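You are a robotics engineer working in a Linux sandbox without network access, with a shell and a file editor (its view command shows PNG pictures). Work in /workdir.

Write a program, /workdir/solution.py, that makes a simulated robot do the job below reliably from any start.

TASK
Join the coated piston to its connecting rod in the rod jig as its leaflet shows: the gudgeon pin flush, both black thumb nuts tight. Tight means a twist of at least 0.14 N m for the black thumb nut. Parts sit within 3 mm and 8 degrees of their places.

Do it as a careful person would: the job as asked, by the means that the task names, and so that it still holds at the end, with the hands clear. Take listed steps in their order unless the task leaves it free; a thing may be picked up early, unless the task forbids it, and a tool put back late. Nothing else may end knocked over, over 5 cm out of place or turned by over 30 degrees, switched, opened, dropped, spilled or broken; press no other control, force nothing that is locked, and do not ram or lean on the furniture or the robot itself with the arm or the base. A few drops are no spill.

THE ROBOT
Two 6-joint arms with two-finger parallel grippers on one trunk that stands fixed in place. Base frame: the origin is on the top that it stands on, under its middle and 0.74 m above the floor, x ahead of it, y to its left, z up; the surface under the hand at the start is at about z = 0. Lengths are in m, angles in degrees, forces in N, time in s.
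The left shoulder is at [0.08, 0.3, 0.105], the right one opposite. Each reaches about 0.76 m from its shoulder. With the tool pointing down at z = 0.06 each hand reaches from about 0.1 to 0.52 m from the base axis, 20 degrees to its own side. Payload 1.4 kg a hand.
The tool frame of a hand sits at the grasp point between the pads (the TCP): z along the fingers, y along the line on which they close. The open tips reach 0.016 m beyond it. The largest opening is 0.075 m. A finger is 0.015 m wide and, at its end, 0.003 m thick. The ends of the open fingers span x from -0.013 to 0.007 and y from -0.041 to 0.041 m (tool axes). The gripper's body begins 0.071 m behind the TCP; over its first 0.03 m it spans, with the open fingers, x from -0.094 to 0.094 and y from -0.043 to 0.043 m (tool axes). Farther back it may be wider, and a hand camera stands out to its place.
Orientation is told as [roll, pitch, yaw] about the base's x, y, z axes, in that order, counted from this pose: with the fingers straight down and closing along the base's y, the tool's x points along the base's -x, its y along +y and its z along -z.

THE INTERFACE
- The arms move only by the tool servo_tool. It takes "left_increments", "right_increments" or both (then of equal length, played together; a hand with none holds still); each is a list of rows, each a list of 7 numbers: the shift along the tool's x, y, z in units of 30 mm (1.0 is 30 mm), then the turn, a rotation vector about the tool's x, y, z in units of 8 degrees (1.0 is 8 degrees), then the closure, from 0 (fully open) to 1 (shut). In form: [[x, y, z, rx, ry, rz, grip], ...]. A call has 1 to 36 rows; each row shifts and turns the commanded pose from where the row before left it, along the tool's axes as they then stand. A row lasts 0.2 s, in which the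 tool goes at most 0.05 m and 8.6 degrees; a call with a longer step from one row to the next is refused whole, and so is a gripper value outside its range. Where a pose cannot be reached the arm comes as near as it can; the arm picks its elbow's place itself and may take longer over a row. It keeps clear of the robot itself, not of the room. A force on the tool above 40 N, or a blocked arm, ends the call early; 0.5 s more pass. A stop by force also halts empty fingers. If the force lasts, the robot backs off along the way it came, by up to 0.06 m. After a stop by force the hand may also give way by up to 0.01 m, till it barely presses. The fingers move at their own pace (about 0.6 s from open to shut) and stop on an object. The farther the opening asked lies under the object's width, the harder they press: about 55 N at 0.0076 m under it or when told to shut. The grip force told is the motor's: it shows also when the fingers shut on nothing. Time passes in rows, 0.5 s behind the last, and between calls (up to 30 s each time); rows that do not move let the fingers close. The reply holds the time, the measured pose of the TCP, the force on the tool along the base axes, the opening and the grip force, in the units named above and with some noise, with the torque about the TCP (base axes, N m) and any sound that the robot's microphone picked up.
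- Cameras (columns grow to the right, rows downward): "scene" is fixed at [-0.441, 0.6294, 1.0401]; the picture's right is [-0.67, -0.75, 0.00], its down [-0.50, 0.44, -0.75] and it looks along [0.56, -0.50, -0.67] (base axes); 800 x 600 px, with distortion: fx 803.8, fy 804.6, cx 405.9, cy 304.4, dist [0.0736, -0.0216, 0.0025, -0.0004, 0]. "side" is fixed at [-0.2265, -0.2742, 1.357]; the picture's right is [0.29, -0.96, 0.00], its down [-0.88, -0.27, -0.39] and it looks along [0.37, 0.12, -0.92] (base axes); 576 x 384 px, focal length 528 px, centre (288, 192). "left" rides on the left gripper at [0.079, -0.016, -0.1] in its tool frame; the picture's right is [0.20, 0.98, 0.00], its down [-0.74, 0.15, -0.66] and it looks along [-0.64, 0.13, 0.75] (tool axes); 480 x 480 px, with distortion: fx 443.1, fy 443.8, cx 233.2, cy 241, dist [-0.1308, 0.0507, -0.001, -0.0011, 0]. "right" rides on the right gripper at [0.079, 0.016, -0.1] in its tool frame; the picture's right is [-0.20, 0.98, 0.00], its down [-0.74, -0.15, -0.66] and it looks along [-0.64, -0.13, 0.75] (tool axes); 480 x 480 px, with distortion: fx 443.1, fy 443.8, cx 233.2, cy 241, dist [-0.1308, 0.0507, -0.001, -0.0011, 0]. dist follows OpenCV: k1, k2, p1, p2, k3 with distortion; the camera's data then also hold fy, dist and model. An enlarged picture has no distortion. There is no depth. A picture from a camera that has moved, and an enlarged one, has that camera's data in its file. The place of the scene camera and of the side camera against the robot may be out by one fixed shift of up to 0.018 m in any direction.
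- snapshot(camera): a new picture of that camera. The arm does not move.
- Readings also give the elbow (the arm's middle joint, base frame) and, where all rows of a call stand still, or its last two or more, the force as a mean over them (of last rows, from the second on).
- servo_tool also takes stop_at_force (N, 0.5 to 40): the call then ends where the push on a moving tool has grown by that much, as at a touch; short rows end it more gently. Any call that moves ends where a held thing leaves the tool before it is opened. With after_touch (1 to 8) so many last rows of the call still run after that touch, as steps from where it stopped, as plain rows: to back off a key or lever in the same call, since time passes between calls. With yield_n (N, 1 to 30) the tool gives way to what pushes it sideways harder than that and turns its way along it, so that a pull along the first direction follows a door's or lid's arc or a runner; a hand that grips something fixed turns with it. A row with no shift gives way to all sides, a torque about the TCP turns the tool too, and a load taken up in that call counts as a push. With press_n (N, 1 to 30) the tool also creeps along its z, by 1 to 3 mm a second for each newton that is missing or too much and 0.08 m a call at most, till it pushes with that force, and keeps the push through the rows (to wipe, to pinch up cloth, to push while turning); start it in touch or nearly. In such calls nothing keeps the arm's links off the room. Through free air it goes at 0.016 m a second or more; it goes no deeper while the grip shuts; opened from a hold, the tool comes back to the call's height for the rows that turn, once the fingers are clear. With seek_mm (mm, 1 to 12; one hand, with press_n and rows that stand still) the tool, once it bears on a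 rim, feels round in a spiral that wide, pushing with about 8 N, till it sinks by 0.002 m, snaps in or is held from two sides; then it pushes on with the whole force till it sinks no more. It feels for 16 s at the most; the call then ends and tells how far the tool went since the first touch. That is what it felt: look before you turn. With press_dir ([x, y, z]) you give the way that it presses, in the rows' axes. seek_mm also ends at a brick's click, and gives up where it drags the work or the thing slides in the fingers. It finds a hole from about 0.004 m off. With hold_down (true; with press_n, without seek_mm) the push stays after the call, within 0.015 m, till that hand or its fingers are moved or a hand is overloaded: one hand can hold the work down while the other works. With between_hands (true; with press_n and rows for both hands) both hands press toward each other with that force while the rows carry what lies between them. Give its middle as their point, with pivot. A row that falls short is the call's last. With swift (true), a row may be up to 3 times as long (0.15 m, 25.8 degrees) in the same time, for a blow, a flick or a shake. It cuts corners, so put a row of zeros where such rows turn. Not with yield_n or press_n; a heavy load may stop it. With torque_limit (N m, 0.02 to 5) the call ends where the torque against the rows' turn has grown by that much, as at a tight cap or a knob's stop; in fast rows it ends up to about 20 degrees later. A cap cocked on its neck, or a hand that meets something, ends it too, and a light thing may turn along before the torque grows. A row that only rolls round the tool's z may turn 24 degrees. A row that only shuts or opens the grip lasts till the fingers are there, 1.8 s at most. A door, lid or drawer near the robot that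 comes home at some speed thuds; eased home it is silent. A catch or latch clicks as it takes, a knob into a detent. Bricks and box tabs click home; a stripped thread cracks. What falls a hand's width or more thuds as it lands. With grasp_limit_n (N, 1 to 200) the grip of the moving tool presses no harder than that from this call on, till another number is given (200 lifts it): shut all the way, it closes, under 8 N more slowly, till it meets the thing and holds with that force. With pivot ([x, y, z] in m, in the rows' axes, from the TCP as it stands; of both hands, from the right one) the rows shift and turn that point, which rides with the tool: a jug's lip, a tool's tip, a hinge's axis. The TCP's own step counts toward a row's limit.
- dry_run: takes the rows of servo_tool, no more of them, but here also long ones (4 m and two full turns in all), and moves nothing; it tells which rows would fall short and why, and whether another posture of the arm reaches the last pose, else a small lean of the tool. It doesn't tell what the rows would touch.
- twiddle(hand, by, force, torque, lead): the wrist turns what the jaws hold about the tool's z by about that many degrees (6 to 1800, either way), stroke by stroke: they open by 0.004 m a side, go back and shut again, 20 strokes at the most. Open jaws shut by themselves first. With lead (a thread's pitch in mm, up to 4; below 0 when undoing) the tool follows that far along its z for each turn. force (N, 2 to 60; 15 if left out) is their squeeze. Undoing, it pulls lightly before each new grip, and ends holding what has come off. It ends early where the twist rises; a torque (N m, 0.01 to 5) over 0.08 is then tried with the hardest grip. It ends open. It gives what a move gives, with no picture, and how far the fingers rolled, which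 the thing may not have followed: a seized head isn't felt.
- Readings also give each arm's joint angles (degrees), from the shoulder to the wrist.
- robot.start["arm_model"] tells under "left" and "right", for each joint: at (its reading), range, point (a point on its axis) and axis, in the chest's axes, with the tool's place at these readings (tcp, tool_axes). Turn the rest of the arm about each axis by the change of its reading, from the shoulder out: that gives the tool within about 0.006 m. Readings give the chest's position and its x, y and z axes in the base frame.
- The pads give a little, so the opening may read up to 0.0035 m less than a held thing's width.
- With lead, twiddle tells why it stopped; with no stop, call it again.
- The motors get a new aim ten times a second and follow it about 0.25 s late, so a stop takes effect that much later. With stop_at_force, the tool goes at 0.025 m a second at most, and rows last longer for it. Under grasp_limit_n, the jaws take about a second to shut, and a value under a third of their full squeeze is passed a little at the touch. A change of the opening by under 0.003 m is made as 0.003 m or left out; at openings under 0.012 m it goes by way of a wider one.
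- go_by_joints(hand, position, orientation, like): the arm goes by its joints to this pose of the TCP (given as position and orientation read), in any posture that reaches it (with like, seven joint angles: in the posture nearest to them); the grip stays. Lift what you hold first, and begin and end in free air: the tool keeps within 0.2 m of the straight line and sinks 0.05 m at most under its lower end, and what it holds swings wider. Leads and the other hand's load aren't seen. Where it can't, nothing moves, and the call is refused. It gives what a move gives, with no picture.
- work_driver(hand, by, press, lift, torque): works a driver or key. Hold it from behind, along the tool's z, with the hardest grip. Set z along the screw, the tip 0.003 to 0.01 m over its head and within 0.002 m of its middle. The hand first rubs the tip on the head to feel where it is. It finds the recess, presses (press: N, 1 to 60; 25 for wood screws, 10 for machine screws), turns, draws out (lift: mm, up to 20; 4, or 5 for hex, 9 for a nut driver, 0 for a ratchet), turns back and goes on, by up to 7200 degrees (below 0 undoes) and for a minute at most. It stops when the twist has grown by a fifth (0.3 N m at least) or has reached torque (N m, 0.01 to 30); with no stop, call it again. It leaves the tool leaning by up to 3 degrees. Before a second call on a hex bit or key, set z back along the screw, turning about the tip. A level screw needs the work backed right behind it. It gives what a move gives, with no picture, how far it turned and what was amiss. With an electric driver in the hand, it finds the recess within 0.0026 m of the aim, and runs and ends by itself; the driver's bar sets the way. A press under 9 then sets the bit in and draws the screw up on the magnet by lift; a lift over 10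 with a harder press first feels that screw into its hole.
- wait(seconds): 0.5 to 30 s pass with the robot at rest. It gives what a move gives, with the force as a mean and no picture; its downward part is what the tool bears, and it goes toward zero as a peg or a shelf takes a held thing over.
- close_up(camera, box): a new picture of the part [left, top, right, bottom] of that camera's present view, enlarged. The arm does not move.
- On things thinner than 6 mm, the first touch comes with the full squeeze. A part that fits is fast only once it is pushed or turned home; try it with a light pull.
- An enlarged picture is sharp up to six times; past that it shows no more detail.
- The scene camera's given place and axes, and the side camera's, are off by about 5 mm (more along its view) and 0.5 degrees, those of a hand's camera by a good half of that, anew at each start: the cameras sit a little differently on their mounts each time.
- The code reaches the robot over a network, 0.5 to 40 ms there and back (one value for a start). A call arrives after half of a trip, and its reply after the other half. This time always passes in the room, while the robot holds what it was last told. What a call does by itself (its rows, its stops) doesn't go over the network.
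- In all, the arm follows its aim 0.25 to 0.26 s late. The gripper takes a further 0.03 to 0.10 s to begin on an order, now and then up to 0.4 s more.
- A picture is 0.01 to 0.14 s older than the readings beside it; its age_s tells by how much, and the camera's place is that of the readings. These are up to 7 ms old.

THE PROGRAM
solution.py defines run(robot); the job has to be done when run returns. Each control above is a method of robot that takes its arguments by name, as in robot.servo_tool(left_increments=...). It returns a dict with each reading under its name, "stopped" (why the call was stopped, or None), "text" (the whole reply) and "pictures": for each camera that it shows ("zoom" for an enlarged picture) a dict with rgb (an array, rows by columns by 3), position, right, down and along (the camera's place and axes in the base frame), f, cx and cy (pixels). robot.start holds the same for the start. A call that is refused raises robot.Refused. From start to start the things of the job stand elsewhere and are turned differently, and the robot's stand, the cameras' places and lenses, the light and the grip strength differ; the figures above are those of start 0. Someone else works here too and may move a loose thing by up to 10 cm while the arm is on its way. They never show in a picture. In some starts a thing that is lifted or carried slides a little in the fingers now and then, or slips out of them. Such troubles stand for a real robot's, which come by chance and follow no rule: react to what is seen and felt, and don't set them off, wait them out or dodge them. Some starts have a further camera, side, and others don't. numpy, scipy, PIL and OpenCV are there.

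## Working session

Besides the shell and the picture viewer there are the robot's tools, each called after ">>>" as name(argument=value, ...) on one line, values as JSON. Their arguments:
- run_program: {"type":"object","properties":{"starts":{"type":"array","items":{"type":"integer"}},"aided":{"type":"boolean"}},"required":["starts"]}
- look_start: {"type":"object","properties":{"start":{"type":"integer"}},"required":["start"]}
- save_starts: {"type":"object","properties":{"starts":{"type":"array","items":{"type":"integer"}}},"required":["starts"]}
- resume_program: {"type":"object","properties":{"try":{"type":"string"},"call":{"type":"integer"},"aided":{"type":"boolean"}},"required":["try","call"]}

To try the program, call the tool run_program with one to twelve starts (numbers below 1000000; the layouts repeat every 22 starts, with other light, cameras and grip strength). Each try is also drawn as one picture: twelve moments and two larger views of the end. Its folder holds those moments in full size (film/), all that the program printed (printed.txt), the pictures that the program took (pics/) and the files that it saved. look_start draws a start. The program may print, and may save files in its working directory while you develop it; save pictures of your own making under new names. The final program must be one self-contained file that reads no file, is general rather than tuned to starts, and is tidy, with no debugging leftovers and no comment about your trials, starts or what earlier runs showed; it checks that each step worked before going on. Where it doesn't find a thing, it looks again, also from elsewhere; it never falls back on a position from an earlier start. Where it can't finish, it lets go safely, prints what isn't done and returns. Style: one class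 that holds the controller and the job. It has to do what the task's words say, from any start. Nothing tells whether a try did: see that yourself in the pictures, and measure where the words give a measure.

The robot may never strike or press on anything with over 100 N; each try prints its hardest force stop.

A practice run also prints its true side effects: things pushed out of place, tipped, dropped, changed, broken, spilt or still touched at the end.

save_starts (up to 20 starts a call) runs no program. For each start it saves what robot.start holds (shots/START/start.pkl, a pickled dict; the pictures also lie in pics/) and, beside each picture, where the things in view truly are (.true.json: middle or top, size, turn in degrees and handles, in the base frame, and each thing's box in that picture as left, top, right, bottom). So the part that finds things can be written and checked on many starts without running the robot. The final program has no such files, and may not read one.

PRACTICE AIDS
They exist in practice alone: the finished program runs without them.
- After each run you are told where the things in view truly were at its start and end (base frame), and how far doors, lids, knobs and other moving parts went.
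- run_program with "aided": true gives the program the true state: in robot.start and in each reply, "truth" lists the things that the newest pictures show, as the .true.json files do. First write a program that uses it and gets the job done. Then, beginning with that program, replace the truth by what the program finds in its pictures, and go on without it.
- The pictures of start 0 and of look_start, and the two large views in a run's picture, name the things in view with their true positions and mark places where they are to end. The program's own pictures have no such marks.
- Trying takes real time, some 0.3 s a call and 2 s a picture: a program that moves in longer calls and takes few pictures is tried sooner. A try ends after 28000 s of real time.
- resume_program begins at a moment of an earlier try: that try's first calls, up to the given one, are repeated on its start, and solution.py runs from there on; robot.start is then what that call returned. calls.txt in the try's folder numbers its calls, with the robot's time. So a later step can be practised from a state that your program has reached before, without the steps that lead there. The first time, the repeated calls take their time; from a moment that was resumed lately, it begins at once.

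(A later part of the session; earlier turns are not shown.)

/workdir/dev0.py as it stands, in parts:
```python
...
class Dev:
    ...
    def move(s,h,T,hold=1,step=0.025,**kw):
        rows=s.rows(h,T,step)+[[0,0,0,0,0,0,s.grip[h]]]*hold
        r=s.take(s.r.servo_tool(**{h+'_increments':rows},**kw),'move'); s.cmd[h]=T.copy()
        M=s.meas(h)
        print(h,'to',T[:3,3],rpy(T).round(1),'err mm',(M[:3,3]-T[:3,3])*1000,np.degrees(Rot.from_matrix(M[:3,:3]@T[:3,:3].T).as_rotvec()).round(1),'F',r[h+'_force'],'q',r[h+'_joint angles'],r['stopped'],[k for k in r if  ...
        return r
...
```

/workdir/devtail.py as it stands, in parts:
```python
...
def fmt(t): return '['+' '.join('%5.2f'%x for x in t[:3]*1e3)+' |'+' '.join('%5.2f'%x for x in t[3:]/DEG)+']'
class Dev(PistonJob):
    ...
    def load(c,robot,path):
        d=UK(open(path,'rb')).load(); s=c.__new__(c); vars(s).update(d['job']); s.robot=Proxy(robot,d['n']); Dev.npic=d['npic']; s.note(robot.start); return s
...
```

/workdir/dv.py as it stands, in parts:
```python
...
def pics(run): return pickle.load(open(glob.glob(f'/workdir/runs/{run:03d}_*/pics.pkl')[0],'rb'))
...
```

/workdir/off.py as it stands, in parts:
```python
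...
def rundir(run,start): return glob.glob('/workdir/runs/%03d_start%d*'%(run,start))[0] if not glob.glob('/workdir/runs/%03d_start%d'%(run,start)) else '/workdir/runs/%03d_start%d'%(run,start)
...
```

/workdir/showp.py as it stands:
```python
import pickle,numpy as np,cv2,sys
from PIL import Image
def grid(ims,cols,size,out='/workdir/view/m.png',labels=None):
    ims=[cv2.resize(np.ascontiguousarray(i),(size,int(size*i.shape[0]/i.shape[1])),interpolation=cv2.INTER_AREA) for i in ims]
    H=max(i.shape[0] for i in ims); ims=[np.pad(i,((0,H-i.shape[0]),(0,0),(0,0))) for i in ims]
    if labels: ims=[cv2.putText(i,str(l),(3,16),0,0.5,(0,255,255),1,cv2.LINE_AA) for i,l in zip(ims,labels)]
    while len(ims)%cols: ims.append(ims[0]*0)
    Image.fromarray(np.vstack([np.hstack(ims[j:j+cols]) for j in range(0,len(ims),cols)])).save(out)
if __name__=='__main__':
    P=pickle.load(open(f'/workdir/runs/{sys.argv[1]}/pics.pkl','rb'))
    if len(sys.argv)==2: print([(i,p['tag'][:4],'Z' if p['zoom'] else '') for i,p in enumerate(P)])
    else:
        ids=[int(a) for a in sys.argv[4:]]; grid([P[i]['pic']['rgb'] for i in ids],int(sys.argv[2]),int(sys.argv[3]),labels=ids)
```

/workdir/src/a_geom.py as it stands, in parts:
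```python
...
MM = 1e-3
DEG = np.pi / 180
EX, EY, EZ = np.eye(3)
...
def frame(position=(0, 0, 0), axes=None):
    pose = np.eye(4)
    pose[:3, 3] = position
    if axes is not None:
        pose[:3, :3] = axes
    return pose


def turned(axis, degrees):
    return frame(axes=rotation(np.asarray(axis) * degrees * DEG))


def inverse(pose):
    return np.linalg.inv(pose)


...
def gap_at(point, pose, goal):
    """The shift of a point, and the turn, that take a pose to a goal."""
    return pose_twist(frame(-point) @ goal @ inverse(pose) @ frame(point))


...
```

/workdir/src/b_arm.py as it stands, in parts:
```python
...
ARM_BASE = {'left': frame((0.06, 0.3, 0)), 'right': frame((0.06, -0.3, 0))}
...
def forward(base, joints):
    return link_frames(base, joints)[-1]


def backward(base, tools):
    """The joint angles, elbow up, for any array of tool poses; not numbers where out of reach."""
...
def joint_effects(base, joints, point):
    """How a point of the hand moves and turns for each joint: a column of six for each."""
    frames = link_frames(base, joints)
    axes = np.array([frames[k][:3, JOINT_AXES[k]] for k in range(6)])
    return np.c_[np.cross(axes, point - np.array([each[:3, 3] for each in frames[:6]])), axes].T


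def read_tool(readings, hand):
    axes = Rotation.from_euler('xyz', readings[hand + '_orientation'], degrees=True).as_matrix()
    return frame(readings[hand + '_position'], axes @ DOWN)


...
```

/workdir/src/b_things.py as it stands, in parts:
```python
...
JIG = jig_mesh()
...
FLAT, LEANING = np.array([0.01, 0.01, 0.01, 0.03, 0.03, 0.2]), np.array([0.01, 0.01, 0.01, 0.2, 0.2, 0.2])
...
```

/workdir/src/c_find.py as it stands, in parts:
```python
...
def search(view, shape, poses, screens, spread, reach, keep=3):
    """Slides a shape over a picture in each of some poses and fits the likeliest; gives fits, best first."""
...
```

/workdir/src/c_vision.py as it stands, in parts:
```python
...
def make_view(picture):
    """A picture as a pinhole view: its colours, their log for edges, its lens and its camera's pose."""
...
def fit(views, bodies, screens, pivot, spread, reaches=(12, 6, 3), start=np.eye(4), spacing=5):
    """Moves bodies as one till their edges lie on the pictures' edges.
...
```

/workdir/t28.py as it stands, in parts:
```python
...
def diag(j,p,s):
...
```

View /workdir/view/m.png

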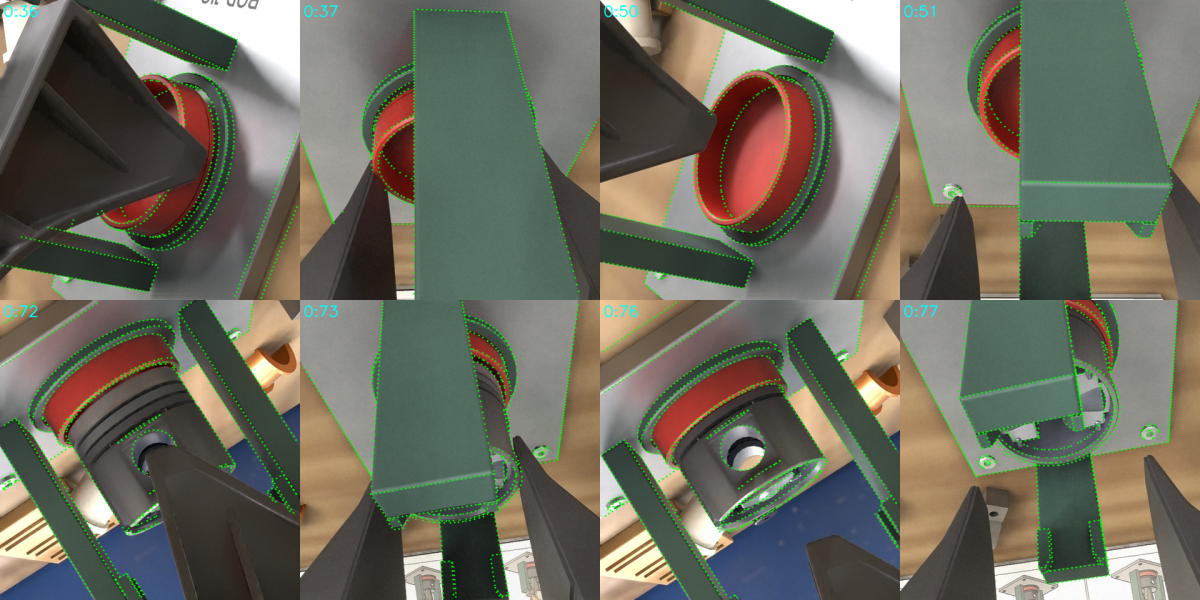

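```bash
cd /workdir && cat > t29.py <<'E'
import pickle,numpy as np,sys
np.set_printoptions(precision=2,suppress=True,linewidth=200,sign=' ',floatmode='fixed')
P=pickle.load(open('runs/016_start0/pulses.pkl','rb')); D=np.pi/180
print(len(P))
a,b=int(sys.argv[1]),int(sys.argv[2])
for i,(h,bf,c,aims,n,af,br,ja,ld,F,M) in enumerate(P):
    if not a<=i<b: continue
    if n==2:
        print(i,h[0],'c',(c-bf)/D,'p',(aims[0]-bf)/D,'r',(aims[1]-bf)/D,'mv',(af-bf)/D)
    else: print(i,h[0],'glide',n,ld,'err',(af-aims[-1])/D)
E
python t29.py 28 75
```

```text
218
28 r c [-0.08 -0.13 -0.12  0.08  0.11 -0.00] p [ 0.69 -2.37  1.14 -1.46  1.03 -0.02] r [-0.08 -0.35  0.06 -0.34  0.15 -0.02] mv [ 0.13 -0.08 -0.02  0.04  0.15  0.12]
29 r c [-0.20 -0.27  0.08 -0.38 -0.01 -0.14] p [-1.15 -2.31  1.35 -2.12 -0.98 -1.24] r [-0.29 -0.35  0.16 -0.66 -0.08 -0.13] mv [-0.20 -0.12  0.17 -0.62 -0.20 -0.06]
30 r c [-0.08 -0.23 -0.01 -0.04  0.12 -0.07] p [ 0.75 -2.28  1.24  0.63  0.98 -0.13] r [-0.01 -0.34  0.11 -0.05  0.18 -0.13] mv [ 0.14 -0.29  0.42 -0.04  0.02  0.05]
31 r c [-0.15 -0.05 -0.32 -0.02  0.15 -0.17] p [-0.81  1.78 -1.51 -0.79  0.98 -1.31] r [-0.18 -0.01 -0.43 -0.08  0.19 -0.16] mv [-0.12  0.18 -0.10 -0.05  0.25 -0.11]
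32 r c [-0.06 -0.18 -0.32 -0.03 -0.07 -0.06] p [ 0.55 -1.88 -1.44  0.73 -0.93 -0.11] r [-0.04 -0.22 -0.42  0.02 -0.14 -0.11] mv [-0.10 -0.02 -0.02  0.03  0.03 -0.09]
33 r c [ 0.06 -0.20 -0.40 -0.02 -0.17 -0.01] p [ 1.00 -1.85 -1.56 -0.00 -1.17 -0.03] r [ 0.15 -0.22 -0.49 -0.00 -0.26 -0.03] mv [ 0.14 -0.01 -0.01 -0.01 -0.23  0.03]
34 r c [ 0.02 -0.21 -0.48  0.00 -0.03 -0.06] p [ 0.70 -1.86 -1.68  0.70  0.63 -0.04] r [ 0.05 -0.23 -0.55  0.00 -0.02 -0.04] mv [ 0.03  0.01 -0.21  0.08  0.05  0.02]
35 r c [ 0.01 -0.24 -0.34 -0.07 -0.07 -0.06] p [ 0.00 -0.22  0.64 -0.05 -0.08 -0.05] r [ 0.00 -0.22 -0.32 -0.05 -0.08 -0.05] mv [-0.07  0.02 -0.02  0.01 -0.01  0.03]
36 r c [ 0.07 -0.24 -0.29 -0.06 -0.07 -0.09] p [ 0.78 -0.23  0.79 -0.05 -0.07 -0.08] r [ 0.07 -0.23 -0.25 -0.05 -0.07 -0.08] mv [-0.01 -0.00  0.03 -0.03  0.00 -0.01]
37 r c [ 0.08 -0.22 -0.28 -0.03 -0.08 -0.07] p [ 0.92 -0.23  0.78  0.61 -0.07 -0.07] r [ 0.13 -0.23 -0.24 -0.04 -0.07 -0.07] mv [ 0.30 -0.01  0.06 -0.04 -0.03  0.09]
38 r c [-0.16 -0.23 -0.30  0.00 -0.04 -0.16] p [ 0.62 -2.15  1.21 -1.05 -0.85 -0.00] r [-0.02 -0.33 -0.09 -0.15 -0.14 -0.00] mv [-0.01 -0.09  0.45 -0.44 -0.10 -0.11]
39 r c [-0.01 -0.25 -0.55  0.29 -0.04  0.11] p [ 0.78 -2.30 -1.44  0.96 -0.03  1.29] r [ 0.06 -0.39 -0.55  0.32 -0.03  0.09] mv [-0.04 -0.18  0.08 -0.02  0.05  0.33]
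40 r c [ 0.10 -0.21 -0.63  0.34 -0.08 -0.24] p [ 1.09 -0.21 -1.76  1.11 -0.74 -1.36] r [ 0.20 -0.21 -0.69  0.40 -0.10 -0.32] mv [ 0.33  0.05 -0.07  0.04 -0.08 -0.06]
41 r c [-0.14 -0.26 -0.63  0.36 -0.02 -0.26] p [-1.08 -1.90 -1.70  1.15 -0.04 -0.30] r [-0.25 -0.24 -0.68  0.42 -0.04 -0.30] mv [-0.12  0.03 -0.03  0.00  0.00 -0.02]
42 r c [-0.14 -0.27 -0.65  0.42 -0.05 -0.29] p [-0.86 -2.03 -1.70  1.27 -0.03 -0.29] r [-0.19 -0.30 -0.69  0.48 -0.03 -0.29] mv [ 0.10 -0.06 -0.18  0.14 -0.03 -0.01]
43 r c [-0.29 -0.24 -0.51  0.34 -0.00 -0.29] p [-1.36  1.53  0.50  0.36 -0.02 -0.28] r [-0.40 -0.20 -0.47  0.36 -0.02 -0.28] mv [-0.25  0.18  0.02 -0.01  0.08 -0.02]
44 r c [-0.16 -0.38 -0.49  0.37 -0.10 -0.26] p [ 0.61 -2.21  0.49  1.03 -0.05 -0.27] r [-0.12 -0.45 -0.46  0.39 -0.05 -0.27] mv [ 0.11 -0.01 -0.06  0.11 -0.10  0.02]
45 r c [-0.23 -0.44 -0.40  0.28  0.04 -0.29] p [-1.41 -2.42  0.76 -0.54 -0.01 -1.44] r [-0.43 -0.55 -0.34  0.19 -0.01 -0.36] mv [-0.09 -0.17  0.05 -0.06 -0.07 -0.01]
46 r c [-0.34 -0.38 -0.39  0.25  0.06 -0.35] p [-1.33 -0.38  0.81 -0.57  0.76 -1.58] r [-0.43 -0.38 -0.31  0.17  0.06 -0.43] mv [-0.16  0.06 -0.06  0.09  0.05 -0.05]
47 r c [-0.27 -0.44 -0.25  0.08  0.01 -0.38] p [ 0.42 -2.06  1.09 -0.98  0.75 -0.44] r [-0.26 -0.41 -0.19 -0.01  0.06 -0.44] mv [ 0.04 -0.09  0.10 -0.10 -0.04  0.03]
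48 r c [-0.30 -0.32 -0.29  0.09  0.11 -0.47] p [-0.30  1.28  0.96 -0.91  0.99 -1.62] r [-0.30 -0.31 -0.23  0.00  0.17 -0.46] mv [-0.07  0.08 -0.03  0.03  0.11 -0.25]
49 r c [-0.23 -0.39 -0.20 -0.02  0.06 -0.21] p [ 0.45 -1.98  1.12 -1.11  0.80  0.89] r [-0.25 -0.41 -0.16 -0.10  0.10 -0.15] mv [ 0.14  0.02 -0.08 -0.05  0.02  0.12]
50 r c [-0.39 -0.43 -0.08 -0.04  0.08 -0.27] p [-1.17 -2.09  1.53 -1.01  0.07 -0.27] r [-0.45 -0.46  0.02 -0.07  0.07 -0.27] mv [-0.25 -0.02  0.01  0.01  0.02 -0.05]
51 r c [-0.19 -0.43  0.01 -0.08  0.05 -0.22] p [ 0.62 -2.05  1.71 -1.14  0.08 -0.23] r [-0.09 -0.45  0.11 -0.13  0.08 -0.23] mv [-0.02 -0.08  0.16 -0.21  0.07 -0.03]
52 r c [-0.08 -0.37 -0.05  0.08  0.02 -0.20] p [ 0.87 -0.39  1.43  1.01 -0.67 -0.22] r [ 0.03 -0.39  0.01  0.10  0.04 -0.22] mv [ 0.06  0.07 -0.06  0.22 -0.02 -0.01]
53 r c [-0.03 -0.45  0.07 -0.11  0.05 -0.20] p [ 0.84 -1.97  1.60 -1.00 -0.67 -0.20] r [ 0.04 -0.41  0.09 -0.15  0.03 -0.20] mv [ 0.09 -0.01  0.30 -0.29  0.00 -0.01]
54 r c [-0.05 -0.40 -0.21  0.14  0.03 -0.19] p [-0.04 -2.20 -1.76  0.86 -0.74 -0.20] r [-0.04 -0.49 -0.27  0.17  0.00 -0.20] mv [ 0.13 -0.07 -0.03  0.00 -0.04  0.02]
55 r c [-0.18 -0.42 -0.25  0.17  0.04 -0.22] p [-0.99 -2.06 -1.83  0.98  0.02 -0.21] r [-0.16 -0.45 -0.32  0.22  0.02 -0.21] mv [-0.02  0.06 -0.98  0.40  0.00  0.02]
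56 r c [-0.14 -0.50  0.66 -0.17  0.02 -0.23] p [-1.01  1.37  2.52 -0.53  0.02 -0.23] r [-0.19 -0.40  0.91 -0.11  0.02 -0.23] mv [ 0.00  0.27  0.54  0.04  0.00 -0.01]
57 r c [-0.19 -0.67  0.37 -0.15  0.02 -0.22] p [ 0.89 -2.71  1.50 -0.78 -0.73 -0.23] r [-0.06 -0.83  0.54 -0.21  0.01 -0.23] mv [ 0.10 -0.27  0.38 -0.30 -0.06 -0.02]
58 r c [-0.16 -0.56  0.16  0.10  0.07 -0.21] p [ 0.65 -2.21 -0.45  0.44  0.07 -0.22] r [-0.14 -0.64  0.16  0.08  0.07 -0.22] mv [-0.01 -0.02  0.00  0.02  0.00 -0.01]
59 r c [-0.13 -0.62  0.16  0.06  0.07 -0.20] p [ 0.74 -2.22 -0.54  0.43  0.07 -0.21] r [-0.10 -0.66  0.12  0.09  0.07 -0.21] mv [ 0.18 -0.00 -0.02  0.03 -0.02  0.08]
60 r c [-0.28 -0.66  0.14  0.06  0.10 -0.28] p [-1.29 -2.26 -0.56  0.07  0.07 -0.26] r [-0.37 -0.68  0.10  0.07  0.07 -0.26] mv [-0.34  0.02 -0.05  0.03  0.01 -0.04]
61 r c [-0.03 -0.70  0.16  0.04  0.05 -0.22] p [ 0.97 -2.38 -0.45  0.06  0.80 -0.24] r [ 0.10 -0.74  0.14  0.06  0.10 -0.24] mv [ 0.17 -0.19  0.06 -0.00  0.07 -0.04]
62 r c [-0.07 -0.54  0.08  0.06  0.02 -0.20] p [ 0.52  1.20 -0.64 -0.33 -0.70 -0.21] r [-0.06 -0.47  0.06  0.02 -0.00 -0.21] mv [ 0.24  0.07  0.00 -0.04 -0.11  0.04]
63 r c [-0.30 -0.54  0.06  0.06  0.10 -0.25] p [-1.17  1.06 -0.71  0.07  0.10 -0.23] r [-0.43 -0.51  0.02  0.07  0.10 -0.23] mv [-0.11  0.02  0.00 -0.02  0.00 -0.01]
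64 r c [-0.32 -0.52  0.02  0.09  0.10 -0.22] p [-1.01  1.05 -0.79  0.41  0.74 -0.22] r [-0.39 -0.50 -0.01  0.08  0.11 -0.22] mv [-0.12  0.14  0.00 -0.05  0.04 -0.01]
65 r c [-0.27 -0.65 -0.01  0.14  0.07 -0.21] p [ 0.20 -2.35 -0.88  0.70  0.09 -0.22] r [-0.26 -0.72 -0.06  0.20  0.09 -0.22] mv [-0.05 -0.47  0.01  0.05 -0.05  0.00]
66 r c [-0.21 -0.26 -0.06  0.15  0.13 -0.22] p [ 0.45  1.70 -0.05 -0.28  0.80 -0.22] r [-0.15 -0.05 -0.05  0.12  0.13 -0.22] mv [-0.05  0.33 -0.01 -0.00  0.02 -0.02]
67 r c [-0.10 -0.37 -0.04  0.12  0.11 -0.20] p [ 0.76  0.85 -0.93  0.58  0.83 -0.21] r [-0.02 -0.35 -0.09  0.15  0.15 -0.21] mv [ 0.01 -0.02  0.02 -0.00 -0.00  0.01]
68 r c [-0.03 -0.33 -0.11  0.16  0.15 -0.22] p [ 0.89  0.94 -1.06  0.62  0.90 -0.22] r [ 0.05 -0.30 -0.14  0.17  0.18 -0.22] mv [-0.01  0.13 -0.10  0.06  0.04 -0.00]
69 r c [ 0.06 -0.43 -0.04  0.11  0.15 -0.21] p [ 0.81 -1.99 -1.14  0.10  1.19 -0.27] r [ 0.05 -0.57 -0.16  0.10  0.29 -0.27] mv [ 0.18 -0.05 -0.02  0.02  0.17  0.07]
70 r c [-0.13 -0.52 -0.14  0.09  0.12 -0.33] p [-1.16 -2.00 -1.19 -0.34  0.11 -0.33] r [-0.25 -0.60 -0.20  0.09  0.11 -0.33] mv [-0.12 -0.20  0.05 -0.08  0.04 -0.04]
71 r c [-0.12 -0.40 -0.25  0.17  0.08 -0.29] p [-0.90  0.84 -1.39  0.15  0.10 -0.30] r [-0.16 -0.38 -0.30  0.15  0.10 -0.30] mv [ 0.08  0.02 -0.00 -0.01 -0.02  0.07]
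72 r c [-0.24 -0.40 -0.29  0.16  0.12 -0.37] p [-1.27  0.81 -1.50  0.17  0.11 -1.38] r [-0.32 -0.39 -0.35  0.17  0.11 -0.36] mv [-0.13  0.04 -0.36  0.09  0.04 -0.05]
73 r c [-0.19 -0.43  0.00  0.07  0.07 -0.30] p [-0.19  0.86  1.26  0.17 -0.59 -0.34] r [-0.19 -0.37  0.11  0.17  0.09 -0.34] mv [ 0.08 -0.00  0.01 -0.00  0.01 -0.02]
74 r c [-0.28 -0.37  0.11  0.17  0.09 -0.33] p [-1.14  0.94  1.51  0.17 -0.68 -0.33] r [-0.27 -0.33  0.24  0.17  0.05 -0.33] mv [ 0.07  0.05 -0.01  0.32 -0.11  0.11]
```

```bash
cd /workdir && cat runs/008*/solution.py | head -70; echo ------; cat runs/009*/solution.py | head -70; sed -n 1,12p runs/016_start0/calls.txt | cut -c1-200
```

```text
exec(open('/workdir/dev0.py').read())
def run(robot):
    import io,contextlib
    with contextlib.redirect_stdout(io.StringIO()): work(robot)
def work(robot):
    d=Dev4(robot); h='right'   # start 7
    J=np.array([0.295,-0.045,0.0]); a=d.arm[h]; rec=[]
    T=aim(J+[0,0,0.05],80,0,[-0.01,0,0.095]); d.goto(h,T,0.15)
    q0,_=a.ik(T)
    wave=np.r_[np.arange(0,15),np.arange(15,-15,-1),np.arange(-15,15),np.arange(15,0,-1)]*0.1
    for k,w in enumerate(wave):
        qc=q0+np.radians(w)*np.array([1,1,-1,1,1,1]); X=a.fk(qc)
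        r=d.move(h,X,hold=0); qm,_=a.ik(d.meas(h),qc); rec.append((k,r['time_s'],qc,qm,r[h+'_force'],r[h+'_joint angles']))
        if k%2==0: d.shot(h,'jig')
    for k in range(6):
        d.rest(h,5); qm,_=a.ik(d.meas(h),qc); rec.append((k,d.last['time_s'],qc,qm,d.last[h+'_force'],d.last[h+'_joint angles']))
    pickle.dump(rec,open('rec.pkl','wb')); d.save()
------
exec(open('/workdir/dev0.py').read())
def run(robot):
    import io,contextlib
    with contextlib.redirect_stdout(io.StringIO()): work(robot)
def work(robot):
    d=Dev4(robot); h='right'   # start 7
    J=np.array([0.295,-0.045,0.0]); a=d.arm[h]; rec=[]; rng=np.random.default_rng(1)
    T=aim(J+[0,0,0.05],80,0,[-0.01,0,0.095]); d.goto(h,T,0.15)
    q0,_=a.ik(T); sg=np.array([1,1,-1,1,1,1]); band=np.array([.55,1.3,.9,.8,.8,.8])
    def play(qs,tag,pic=True):
        rows=[]
        for q in qs:
            X=a.fk(q0+np.radians(q)); rows+=d.rows(h,X,0.049,8); d.cmd[h]=X
        r=d.take(robot.servo_tool(right_increments=rows)); qm,_=a.ik(d.meas(h),q0)
        if pic: d.shot(h,'jig')
        rec.append(dict(tag=tag,qs=np.array(qs),qm=np.degrees(qm-q0),pic=len(d.pics)-1 if pic else None,F=r['right_force'],M=r['right_moment']))
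    for n in (1,4):
        for k in range(10):
            t=rng.uniform(-.4,.4,6); back=t-sg*(band+.6); end=t+sg*band*.7
            play([back,back]+[back+(end-back)*(i+1)/n for i in range(n)],'re%d'%n)
    for s in (1,-1):
        for amp in (0.8,1.0,1.1,1.2,1.3,1.4,1.5,1.6,1.8,2.0,1.4,1.4):
            c=rec[-1]['qm']; play([c+s*sg*band*amp,c],'pulse%.1f'%(s*amp))
    c=rec[-1]['qm']
    for k in range(6):
        t=c+rng.uniform(-.5,.5,6); play([t+band*amp*(-1)**i for i,amp in enumerate([2.2,2,1.8,1.6,1.5,1.4,1.3,1.2,1.1,1,.9,.8,.6,0])],'dither')
    pickle.dump(rec,open('rec.pkl','wb')); d.save()
1 1.0 s go_by_joints
2 3.3 s servo_tool
3 4.0 s go_by_joints
4 6.5 s servo_tool
5 6.5 s snapshot
6 11.2 s servo_tool
7 11.2 s snapshot
8 18.4 s servo_tool
9 18.4 s snapshot
10 18.6 s close_up
11 20.1 s close_up
12 20.9 s close_up
```

```bash
cd /workdir && cat > t30.py <<'E'
from off import *
P=pickle.load(open('runs/016_start0/pulses.pkl','rb'))
d=[]
for h,bf,c,aims,n,af,br,ja,ld,F,M in P:
    q=np.array(ja,float); q=np.r_[q[0],q[1],q[3]-90,q[4],-(q[5]-90),q[6]]
    if h=='right': d.append(af/DEG-q)
d=np.array(d); print(P[30][7],P[30][5]/DEG); print(d.mean(0),d.std(0)); print(d[28:50])
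print(np.array([p[7] for p in P[28:60]]))
E
python t30.py
```

```text
[34.5, 12.9, 0.0, 109.9, 40.9, 94.9, 19.0] [34.57 12.92 19.92 40.87 -4.95 19.04]
[ 0.01 -0.   -0.    0.   -0.    0.01] [0.04 0.04 0.06 0.06 0.04 0.05]
[[ 0.03  0.01 -0.11  0.1  -0.07 -0.01]
 [ 0.07  0.02  0.02 -0.03 -0.05  0.04]
 [-0.04 -0.01  0.01  0.01  0.01  0.04]
 [-0.04 -0.03 -0.01  0.05  0.03 -0.06]
 [-0.01 -0.04 -0.02  0.04  0.   -0.03]
 [-0.07 -0.03 -0.03  0.02  0.06 -0.01]
 [-0.04 -0.01 -0.05  0.02 -0.05  0.02]
 [-0.06 -0.02 -0.02 -0.   -0.05  0.01]
 [ 0.04 -0.02  0.03 -0.04 -0.08  0.1 ]
 [-0.07 -0.01 -0.11  0.02  0.03 -0.11]
 [-0.01  0.01  0.06 -0.01 -0.02  0.02]
 [-0.08  0.06 -0.   -0.06  0.01 -0.04]
 [ 0.01  0.08 -0.04 -0.06  0.01 -0.06]
 [ 0.01  0.03 -0.02 -0.11 -0.02 -0.07]
 [-0.03  0.    0.   -0.13  0.06 -0.09]
 [-0.02 -0.01 -0.06 -0.02  0.06  0.03]
 [-0.01  0.02 -0.02 -0.08 -0.01  0.02]
 [ 0.02  0.08 -0.08  0.01  0.04 -0.03]
 [-0.03 -0.01  0.02 -0.09 -0.    0.09]
 [-0.01 -0.03 -0.01 -0.06  0.01  0.04]
 [ 0.03 -0.02 -0.09  0.08 -0.07  0.06]
 [-0.02 -0.04 -0.08  0.1  -0.06  0.01]]
[[ 34.6  13.3   0.  109.3  41.5  94.8  19. ]
 [ 34.4  13.2   0.  109.6  40.8  94.9  19. ]
 [ 34.5  12.9   0.  109.9  40.9  94.9  19. ]
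 [ 34.5  13.1   0.  109.8  40.8  94.7  18.9]
 [ 34.4  13.1   0.  109.8  40.8  94.7  18.9]
 [ 34.5  13.1   0.  109.8  40.8  94.9  18.9]
 [ 34.6  13.1   0.  109.6  40.9  94.9  18.9]
 [ 34.5  13.1   0.  109.6  40.9  94.8  18.9]
 [ 34.5  13.1   0.  109.6  40.9  94.8  18.9]
 [ 34.7  13.1   0.  109.6  40.9  94.8  18.9]
 [ 34.8  13.    0.  110.2  40.4  95.   19. ]
 [ 34.7  12.8   0.  110.1  40.4  94.9  19.2]
 [ 35.1  12.8   0.  110.1  40.5  95.   19.2]
 [ 34.9  12.8   0.  110.1  40.5  95.   19.2]
 [ 35.   12.8   0.  109.9  40.7  95.   19.2]
 [ 34.8  13.    0.  109.9  40.7  95.   19.2]
 [ 34.9  13.    0.  109.9  40.7  95.1  19.1]
 [ 34.8  12.8   0.  109.9  40.7  95.1  19.1]
 [ 34.6  12.8   0.  109.9  40.7  95.1  19.1]
 [ 34.7  12.8   0.  109.9  40.7  95.1  19. ]
 [ 34.6  12.9   0.  109.9  40.7  95.   18.8]
 [ 34.7  12.9   0.  109.9  40.5  94.9  18.9]
 [ 34.5  12.9   0.  109.9  40.5  94.9  18.9]
 [ 34.5  12.8   0.  109.9  40.4  94.9  18.9]
 [ 34.5  12.9   0.  109.9  40.6  94.9  18.9]
 [ 34.6  12.8   0.  110.2  40.3  94.9  18.9]
 [ 34.7  12.8   0.  110.1  40.4  95.   18.9]
 [ 34.7  12.8   0.  109.2  40.8  94.9  18.9]
 [ 34.8  13.1   0.  109.7  40.7  95.   18.9]
 [ 34.8  12.8   0.  110.2  40.4  95.   18.9]
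 [ 34.8  12.8   0.  110.2  40.4  95.   18.9]
 [ 35.   12.8   0.  110.1  40.5  95.   18.9]]
```

```bash
cd /workdir && cat > t31.py <<'E'
import pickle,numpy as np,glob
np.set_printoptions(precision=2,suppress=True,linewidth=200,sign=' ',floatmode='fixed')
R=pickle.load(open(glob.glob('runs/009*/rec.pkl')[0],'rb'))
for a,b in zip(R,R[1:]):
    if b['tag']=='dither': print('dither want',b['qs'][-1]-a['qm'],'err',b['qm']-b['qs'][-1])
    if b['tag'][:5]=='pulse': print(b['tag'],b['qm']-a['qm'])
R=pickle.load(open(glob.glob('runs/008*/rec.pkl')[0],'rb'))
for r in R[:62]: print(r[0],'%.1f'%r[1],np.degrees(r[2]-R[0][2])[0].round(1),np.degrees(r[3]-R[0][2])*[1,1,-1,1,1,1])
E
python t31.py
```

```text
pulse0.8 [ 0.06  0.02 -0.08  0.01  0.09  0.16]
pulse1.0 [-0.01  0.02 -0.02  0.01 -0.00 -0.01]
pulse1.1 [ 0.02 -0.03  0.04  0.08  0.05  0.02]
pulse1.2 [-0.02  0.05 -0.08  0.16 -0.04  0.08]
pulse1.3 [ 0.04  0.09 -0.09  0.23  0.01  0.14]
pulse1.4 [ 0.01  0.12 -0.12  0.31  0.06  0.01]
pulse1.5 [ 0.14 -0.01  0.03  0.06  0.27  0.14]
pulse1.6 [ 0.10  0.36 -0.20  0.25  0.10  0.21]
pulse1.8 [ 0.09  0.35 -0.23  0.40  0.28  0.30]
pulse2.0 [ 0.09  0.34 -0.05  0.15  0.23  0.29]
pulse1.4 [ 0.11  0.09 -0.06  0.15  0.09  0.01]
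pulse1.4 [ 0.11 -0.02 -0.00  0.06  0.13  0.11]
pulse-0.8 [-0.01 -0.02  0.03 -0.01  0.00 -0.01]
pulse-1.0 [ 0.01 -0.01 -0.01  0.02 -0.00  0.01]
pulse-1.1 [-0.01  0.01  0.01 -0.02  0.00 -0.01]
pulse-1.2 [ 0.01  0.02 -0.03  0.01 -0.00  0.01]
pulse-1.3 [-0.05  0.02  0.13 -0.20 -0.13 -0.06]
pulse-1.4 [ 0.01  0.02 -0.00 -0.02 -0.00  0.01]
pulse-1.5 [ 0.01 -0.03  0.04 -0.11 -0.04 -0.19]
pulse-1.6 [ 0.02 -0.00 -0.04 -0.05 -0.05 -0.08]
pulse-1.8 [-0.07 -0.13  0.39 -0.26 -0.22 -0.17]
pulse-2.0 [ 0.01 -0.11  0.30 -0.23 -0.13 -0.29]
pulse-1.4 [-0.03  0.02 -0.02 -0.08 -0.05 -0.13]
pulse-1.4 [-0.07 -0.06  0.09 -0.07 -0.13 -0.07]
dither want [ 0.09  0.34  0.23 -0.13 -0.05 -0.13] err [ 0.09  0.09  0.00  0.11 -0.05 -0.08]
dither want [-0.57 -0.72 -0.44 -0.16 -0.09  0.29] err [ 0.02  0.00  0.08  0.18 -0.06 -0.15]
dither want [ 0.84  0.57  0.43  0.27  0.34  0.49] err [-0.05  0.18 -0.30  0.28 -0.03  0.02]
dither want [-0.24 -0.45 -0.42 -0.55 -0.36 -0.81] err [-0.08  0.31 -0.28  0.19  0.06 -0.12]
dither want [-0.11 -0.02  0.50  0.09  0.25  0.14] err [-0.02  0.35 -0.12  0.09  0.02  0.05]
dither want [ 0.47 -0.73  0.12 -0.01 -0.42  0.53] err [-0.09  0.45 -0.19  0.11  0.03 -0.06]
0 4.7 0.0 [ 0.44  1.36 -0.55 -0.32 -0.38  0.75]
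1 5.4 0.1 [ 0.44  1.36 -0.55 -0.32 -0.38  0.75]
2 6.1 0.2 [ 0.44  1.31 -0.58 -0.39 -0.43  0.74]
3 6.8 0.3 [ 0.42  1.27 -0.63 -0.41 -0.43  0.72]
4 7.5 0.4 [ 0.41  1.29 -0.58 -0.38 -0.42  0.71]
5 8.3 0.5 [ 0.53  1.24 -0.29  0.01 -0.29  0.74]
6 9.0 0.6 [ 0.55  1.27 -0.21  0.19 -0.33  0.66]
7 9.7 0.7 [ 0.65  1.32  0.21  0.40  0.16  0.76]
8 10.4 0.8 [ 0.62  1.36  0.28  0.44  0.16  0.73]
9 11.1 0.9 [ 0.62  1.36  0.28  0.44  0.16  0.73]
10 11.8 1.0 [ 0.75  1.25  0.34  0.60  0.16  0.76]
11 12.6 1.1 [ 0.82  1.36  0.53  0.89  0.61  0.83]
12 13.3 1.2 [ 0.78  1.38  0.58  0.92  0.61  0.80]
13 14.0 1.3 [ 0.82  1.33  0.53  0.88  0.70  0.83]
14 14.7 1.4 [ 0.84  1.34  0.55  0.88  0.70  0.76]
15 15.5 1.5 [ 0.98  1.38  0.58  0.88  0.70  0.89]
16 16.2 1.4 [ 0.98  1.38  0.58  0.88  0.70  0.89]
17 16.9 1.3 [ 0.98  1.39  0.62  0.90  0.70  0.79]
18 17.6 1.2 [ 0.98  1.39  0.62  0.90  0.70  0.79]
19 18.3 1.1 [ 0.96  1.29  0.51  0.79  0.65  0.77]
20 19.1 1.0 [ 0.97  1.32  0.56  0.83  0.65  0.78]
21 19.8 0.9 [ 0.83  1.31  0.54  0.82  0.65  0.74]
22 20.5 0.8 [ 0.84  1.33  0.57  0.83  0.65  0.75]
23 21.2 0.7 [ 0.74  1.31  0.62  0.80  0.60  0.75]
24 21.9 0.6 [ 0.78  1.27  0.58  0.76  0.69  0.79]
25 22.7 0.5 [ 0.63  1.25  0.59  0.75  0.56  0.74]
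26 23.4 0.4 [ 0.61  1.25  0.61  0.77  0.56  0.72]
27 24.1 0.3 [ 0.61  1.25  0.61  0.77  0.56  0.72]
28 24.8 0.2 [ 0.59  1.24  0.61  0.77  0.56  0.70]
29 25.5 0.1 [ 0.57  1.24  0.60  0.77  0.56  0.68]
30 26.3 0.0 [ 0.28  1.24  0.57  0.70  0.42  0.59]
31 27.0 -0.1 [ 0.29  1.22  0.55  0.70  0.42  0.60]
32 27.7 -0.2 [ 0.20  1.24  0.46  0.32  0.28  0.20]
33 28.4 -0.3 [ 0.19  1.12  0.31  0.08  0.27  0.19]
34 29.1 -0.4 [ 0.15  1.03  0.17  0.02  0.27  0.15]
35 29.9 -0.5 [-0.10  1.08  0.21  0.02  0.05  0.10]
36 30.6 -0.6 [-0.09  1.06  0.16 -0.01  0.05  0.11]
37 31.3 -0.7 [-0.18  0.77  0.12 -0.23 -0.11  0.02]
38 32.0 -0.8 [-0.25  0.72 -0.04 -0.35 -0.11  0.05]
39 32.8 -0.9 [-0.35  0.71 -0.04 -0.35 -0.11  0.05]
40 33.7 -1.0 [-0.58  0.01 -0.85 -0.83 -0.45 -0.48]
41 34.4 -1.1 [-0.65  0.03 -0.85 -0.79 -0.53 -0.45]
42 35.1 -1.2 [-0.66  0.01 -0.87 -0.80 -0.53 -0.46]
43 35.9 -1.3 [-0.86  0.03 -0.82 -0.86 -0.58 -0.56]
44 36.6 -1.4 [-1.02 -0.27 -1.16 -1.19 -0.87 -0.92]
45 37.4 -1.5 [-1.08 -0.26 -1.15 -1.13 -0.96 -0.88]
46 38.1 -1.4 [-1.08 -0.23 -1.10 -1.12 -0.96 -0.88]
47 38.8 -1.3 [-1.09 -0.21 -1.05 -1.09 -0.96 -0.89]
48 39.5 -1.2 [-1.03 -0.26 -1.12 -1.16 -0.87 -0.83]
49 40.3 -1.1 [-1.04 -0.28 -1.15 -1.17 -0.87 -0.84]
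50 41.0 -1.0 [-1.03 -0.29 -1.15 -1.15 -0.87 -0.83]
51 41.7 -0.9 [-0.94 -0.33 -1.24 -1.12 -0.82 -0.84]
52 42.4 -0.8 [-0.86 -0.34 -1.27 -1.15 -0.82 -0.86]
53 43.1 -0.7 [-0.85 -0.32 -1.25 -1.14 -0.82 -0.85]
54 43.9 -0.6 [-0.79 -0.30 -1.22 -1.13 -0.82 -0.89]
55 44.6 -0.5 [-0.78 -0.31 -1.22 -1.11 -0.82 -0.88]
56 45.3 -0.4 [-0.70 -0.27 -1.15 -1.00 -0.77 -0.80]
57 46.0 -0.3 [-0.67 -0.39 -1.25 -1.13 -0.74 -0.77]
58 46.7 -0.2 [-0.65 -0.21 -1.09 -0.56 -0.74 -0.76]
59 47.5 -0.1 [-0.57 -0.26 -1.13 -0.55 -0.74 -0.77]
60 48.2 0.0 [-0.54 -0.24 -1.05 -0.57 -0.79 -0.74]
61 48.9 0.1 [-0.48 -0.22 -1.00 -0.54 -0.79 -0.78]
```

```bash
cd /workdir && python -c "import matplotlib; print(matplotlib.__version__)"; cat plot.py; cat > t32.py <<'E'
from off import *
P=pickle.load(open('runs/016_start0/pulses.pkl','rb'))
def fuse(h,af,ja):
    q=np.array(ja,float); q=np.r_[q[0],q[1],q[3]-90,q[4],-(q[5]-90),q[6]]*DEG
    T=forward(ARM_BASE[h],af); E=joint_effects(ARM_BASE[h],af,T[:3,3])/np.r_[[.1*MM]*3,[.04*DEG]*3][:,None]
    W=np.eye(6)/(.032*DEG)**2
    return af+np.linalg.solve(E.T@E+W,W@(q-af)),q
F=[fuse(p[0],p[5],p[7]) for p in P]
# residual of pose vs joint readings
R=np.array([gap_at(forward(ARM_BASE[p[0]],p[5])[:3,3],forward(ARM_BASE[p[0]],f[1]),forward(ARM_BASE[p[0]],p[5])) for p,f in zip(P,F) if p[0]=='right'])
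print('pose-vs-joints',fmt(R.mean(0)),fmt(R.std(0)))
img=np.full((800,1200,3),255,np.uint8)
rows=[]
for i in range(1,len(P)):
    if P[i][4]==2 and P[i-1][0]==P[i][0]=='right':
        b=F[i-1][0]; rows.append(((P[i][3][0]-b)/DEG,(F[i][0]-b)/DEG,(P[i][3][1]-b)/DEG,(P[i][2]-b)/DEG,{None:0,'cup':1,'piston':2}[P[i][8]]))
pickle.dump(rows,open('pulserows.pkl','wb'))
for k in range(6):
    ox,oy=200+400*(k%3),200+400*(k//3)
    for g in np.arange(-3,3.1,1): cv2.line(img,(int(ox+g*62),oy-190),(int(ox+g*62),oy+190),(220,220,220))
    for g in np.arange(-.8,.81,.2): cv2.line(img,(ox-190,int(oy-g*220)),(ox+190,int(oy-g*220)),(220,220,220))
    for p,m,r,c,l in rows: cv2.circle(img,(int(ox+p[k]*62),int(oy-m[k]*220)),2,[(0,160,0),(255,0,0),(0,0,255)][l],-1)
cv2.imwrite('view/m.png',img)
E
python t32.py
```

```text
import numpy as np,cv2
def plot(series,size=(420,300),title=''):
    im=np.full((size[1],size[0],3),255,np.uint8); X=np.concatenate([s[0] for s in series]);Y=np.concatenate([s[1] for s in series])
    x0,x1,y0,y1=X.min(),X.max()+1e-9,Y.min(),Y.max()+1e-9
    for (x,y),c in zip(series,[(200,0,0),(0,140,0),(0,0,220),(200,120,0),(150,0,150),(0,150,150)]):
        p=np.c_[20+(np.array(x)-x0)/(x1-x0)*(size[0]-30),size[1]-20-(np.array(y)-y0)/(y1-y0)*(size[1]-45)].astype(np.int32)
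        cv2.polylines(im,[p],False,c,1,cv2.LINE_AA)
        for q in p: cv2.circle(im,tuple(q),1,c,-1)
    cv2.putText(im,'%s x[%.2f,%.2f] y[%.2f,%.2f]'%(title,x0,x1,y0,y1),(4,14),0,0.45,(0,0,0),1,cv2.LINE_AA); return im
pose-vs-joints [ 0.01  0.05  0.05 | 0.01 -0.01 -0.00] [ 0.22  0.23  0.26 | 0.05  0.05  0.05]Traceback (most recent call last):
  File "<string>", line 1, in <module>
    import matplotlib; print(matplotlib.__version__)
    ^^^^^^^^^^^^^^^^^
ModuleNotFoundError: No module named 'matplotlib'
```

View /workdir/view/m.png

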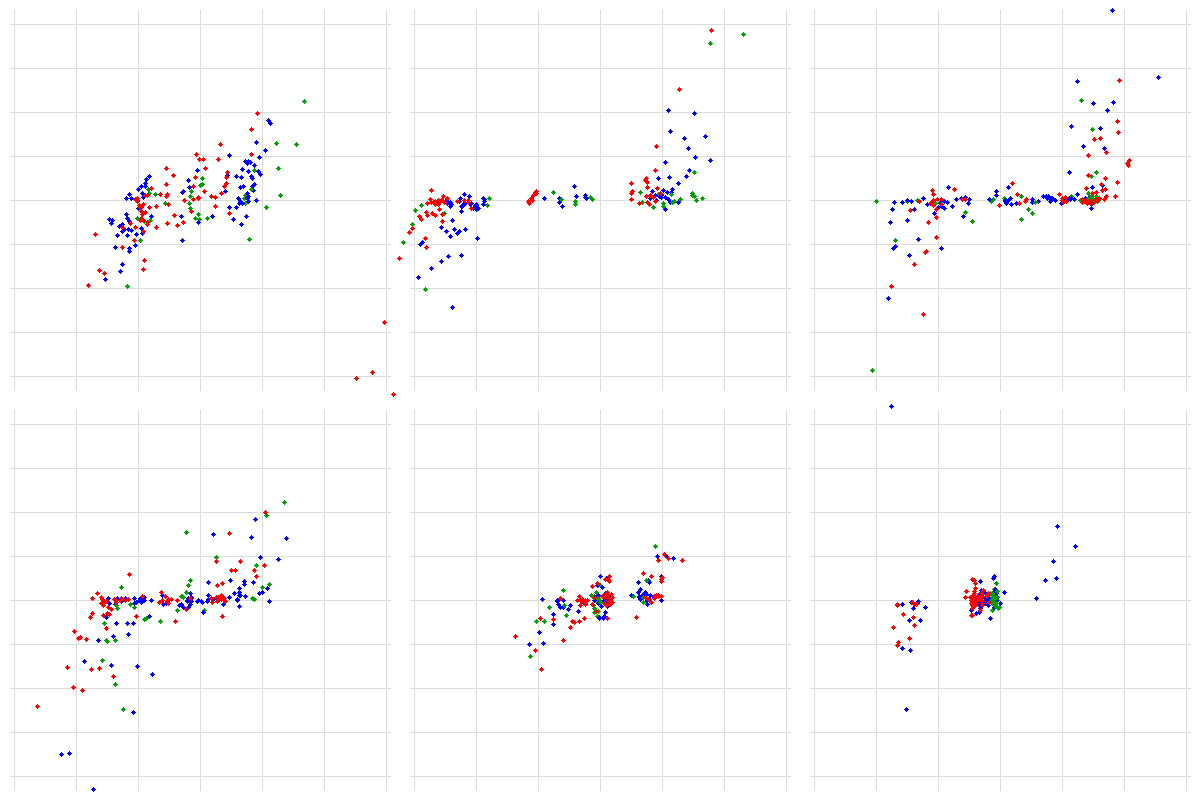

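```bash
cd /workdir && cat > t33.py <<'E'
from off import *
from plot import plot
out=[]
for run in (8,9):
    D=rundir(run,7); pics=pickle.load(open(D+'/pics.pkl','rb')); rec=pickle.load(open(D+'/rec.pkl','rb'))
    print(len(pics),len(rec),pics[0].keys())
    J=None; B=ARM_BASE['right']
    for i,p in enumerate(pics):
        v=make_view(p['pic'])
        if J is None:
            poses=[frame((0.295,-0.045,0))@turned(EZ,y) for y in range(-12,13,4)]
            f=search(v,JIG,poses,[],LEANING*[1,1,1,.3,.3,.3],0.05)[0]; J=f.pose; print(f.score)
        f=fit([v],[(JIG,J)],[],frame(J[:3,3]),np.r_[[.005]*3,[.03]*3],(10,6,4,3,3),spacing=3)
        out.append((run,i,v.pose,f.move@J,f.covariance,f.score,{k:x for k,x in p.items() if k!='pic'}))
pickle.dump(out,open('play.pkl','wb')); print(out[0][-1]); print([round(o[5],2) for o in out[::8]])
E
python t33.py
```

```text
45 96 dict_keys(['tag', 'hand', 'zoom', 'pic', 'read'])
0.5928977015449983
50 50 dict_keys(['tag', 'hand', 'zoom', 'pic', 'read'])
0.6016018402743128
{'tag': 'jig', 'hand': 'right', 'zoom': False, 'read': {'stopped': None, 'text': "time_s: 4.7\nleft_position: [0.3974, 0.2941, 0.1132]\nleft_orientation: [-0.8, 0.7, 0.3]\nleft_force: [0.1, -0.2, -0.8]\nleft_mean force: [-0.23, -0.23, -0.05]\nleft_moment: [0.0, 0.0, 0.01]\nleft_grip_width: 0.075\nleft_grasp_force: 0.1\nleft_joint angles: [0.5, 25.1, 0.0, 76.6, 78.9, 89.2, 0.8]\nleft_elbow: [0.192, 0.299, 0.344]\nright_position: [0.2901, -0.0521, 0.1351]\nright_orientation: [1.1, 1.2, 79.7]\nright_force: [-0.8, 0.7, -2.4]\nright_mean force: [-0.77, 0.76, -2.51]\nright_moment: [0.07, -0.01, -0.06]\nright_grip_width: 0.075\nright_grasp_force: 0.0\nright_joint angles: [50.6, 25.1, 0.0, 71.7, 84.7, 89.6, -29.2]\nright_elbow: [0.144, -0.1982, 0.3439]\nright joints allow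 a turn about the tool's z of: [150.0, -90.0]\nchest position: [0.0001, 0.0001, 0.1052]\nchest axes: [[1.0, 0.0, 0.0], [0.0, 1.0, 0.0], [0.0, 0.0, 1.0]]", 'time_s': 4.7, 'left_position': [0.3974, 0.2941, 0.1132], 'left_orientation': [-0.8, 0.7, 0.3], 'left_force': [0.1, -0.2, -0.8], 'left_mean force': [-0.23, -0.23, -0.05], 'left_moment': [0.0, 0.0, 0.01], 'left_grip_width': 0.075, 'left_grasp_force': 0.1, 'left_joint angles': [0.5, 25.1, 0.0, 76.6, 78.9, 89.2, 0.8], 'left_elbow': [0.192, 0.299, 0.344], 'right_position': [0.2901, -0.0521, 0.1351], 'right_orientation': [1.1, 1.2, 79.7], 'right_force': [-0.8, 0.7, -2.4], 'right_mean force': [-0.77, 0.76, -2.51], 'right_moment': [0.07, -0.01, -0.06], 'right_grip_width': 0.075, 'right_grasp_force': 0.0, 'right_joint angles': [50.6, 25.1, 0.0, 71.7, 84.7, 89.6, -29.2], 'right_elbow': [0.144, -0.1982, 0.3439], "right joints allow a turn about the tool's z of": [150.0, -90.0], 'chest position': [0.0001, 0.0001, 0.1052], 'chest axes': [[1.0, 0.0, 0.0], [0.0, 1.0, 0.0], [0.0, 0.0, 1.0]]}}
[np.float64(0.59), np.float64(0.59), np.float64(0.6), np.float64(0.6), np.float64(0.61), np.float64(0.6), np.float64(0.61), np.float64(0.61), np.float64(0.61), np.float64(0.6), np.float64(0.59), np.float64(0.59)]
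```

```bash
cd /workdir && cat > t34.py <<'E'
from off import *
from plot import plot
out=pickle.load(open('play.pkl','rb')); B=ARM_BASE['right']
def jr(r):
    q=np.array(r['right_joint angles'],float); q=np.r_[q[0],q[1],q[3]-90,q[4],-(q[5]-90),q[6]]*DEG
    af=backward(B,read_tool(r,'right')); T=forward(B,af); E=joint_effects(B,af,T[:3,3])/np.r_[[.1*MM]*3,[.04*DEG]*3][:,None]; W=np.eye(6)/(.032*DEG)**2
    return af+np.linalg.solve(E.T@E+W,W@(q-af))
ims=[]
for run in (8,9):
    O=[o for o in out if o[0]==run]; rec=pickle.load(open(rundir(run,7)+'/rec.pkl','rb'))
    Q=np.array([jr(o[6]['read']) for o in O])
    mount=inverse(forward(B,Q[0]))@O[0][2]; J0=O[0][3]
    res=[];C=[]
    for k,o in enumerate(O):
        cam=J0@inverse(o[3])@o[2]; pred=forward(B,Q[k])@mount; p=J0[:3,3]
        g=gap_at(p,pred,cam); E=joint_effects(B,Q[k],p); W=np.linalg.inv(o[4]+np.diag(np.r_[[.03*MM]*3,[.02*DEG]*3]**2))
        H=E.T@W@E+np.eye(6)/(np.array([.3,.1,.1,.1,.3,.3])*DEG)**2
        res.append(np.linalg.solve(H,E.T@W@g))
    res=np.array(res)/DEG; res-=res.mean(0); print(np.sqrt(np.diag(np.linalg.inv(H)))/DEG)
    if run==8:
        cmd=np.array([rec[2*k][2] for k in range(len(O))]); print(cmd[0]/DEG,Q[0]/DEG)
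        e=(cmd-cmd[0])/DEG; q=(Q-Q[0])/DEG
        e=e-q; e-=e.mean(0)
    else:
        rec=[r for r in rec if r['pic'] is not None]; e=np.array([r['qs'][-1]-r['qm'] for r in rec])
    print(run,res.std(0))
    for k in range(6):
        im=np.full((200,200,3),255,np.uint8); cv2.line(im,(100,0),(100,200),(200,200,200)); cv2.line(im,(0,100),(200,100),(200,200,200)); cv2.rectangle(im,(0,0),(199,199),(0,0,0))
        for n,(a,b) in enumerate(zip(e[:,k],res[:,k])): cv2.circle(im,(int(100+a*80),int(100-b*250)),2,(255,0,0) if run==8 or n<20 else (0,0,255) if n<44 else (0,150,0),-1)
        ims.append(im)
grid(ims,6,200)
E
python t34.py
```

```text
[0.05 0.05 0.06 0.05 0.07 0.1 ]
[ 50.14  23.8   71.14  85.06  90.   -29.86] [ 50.57  25.13 -18.29  84.71   0.39 -29.17]
8 [0.15 0.05 0.04 0.06 0.07 0.04]
[0.05 0.05 0.06 0.05 0.07 0.1 ]
9 [0.08 0.04 0.04 0.04 0.05 0.04]
```

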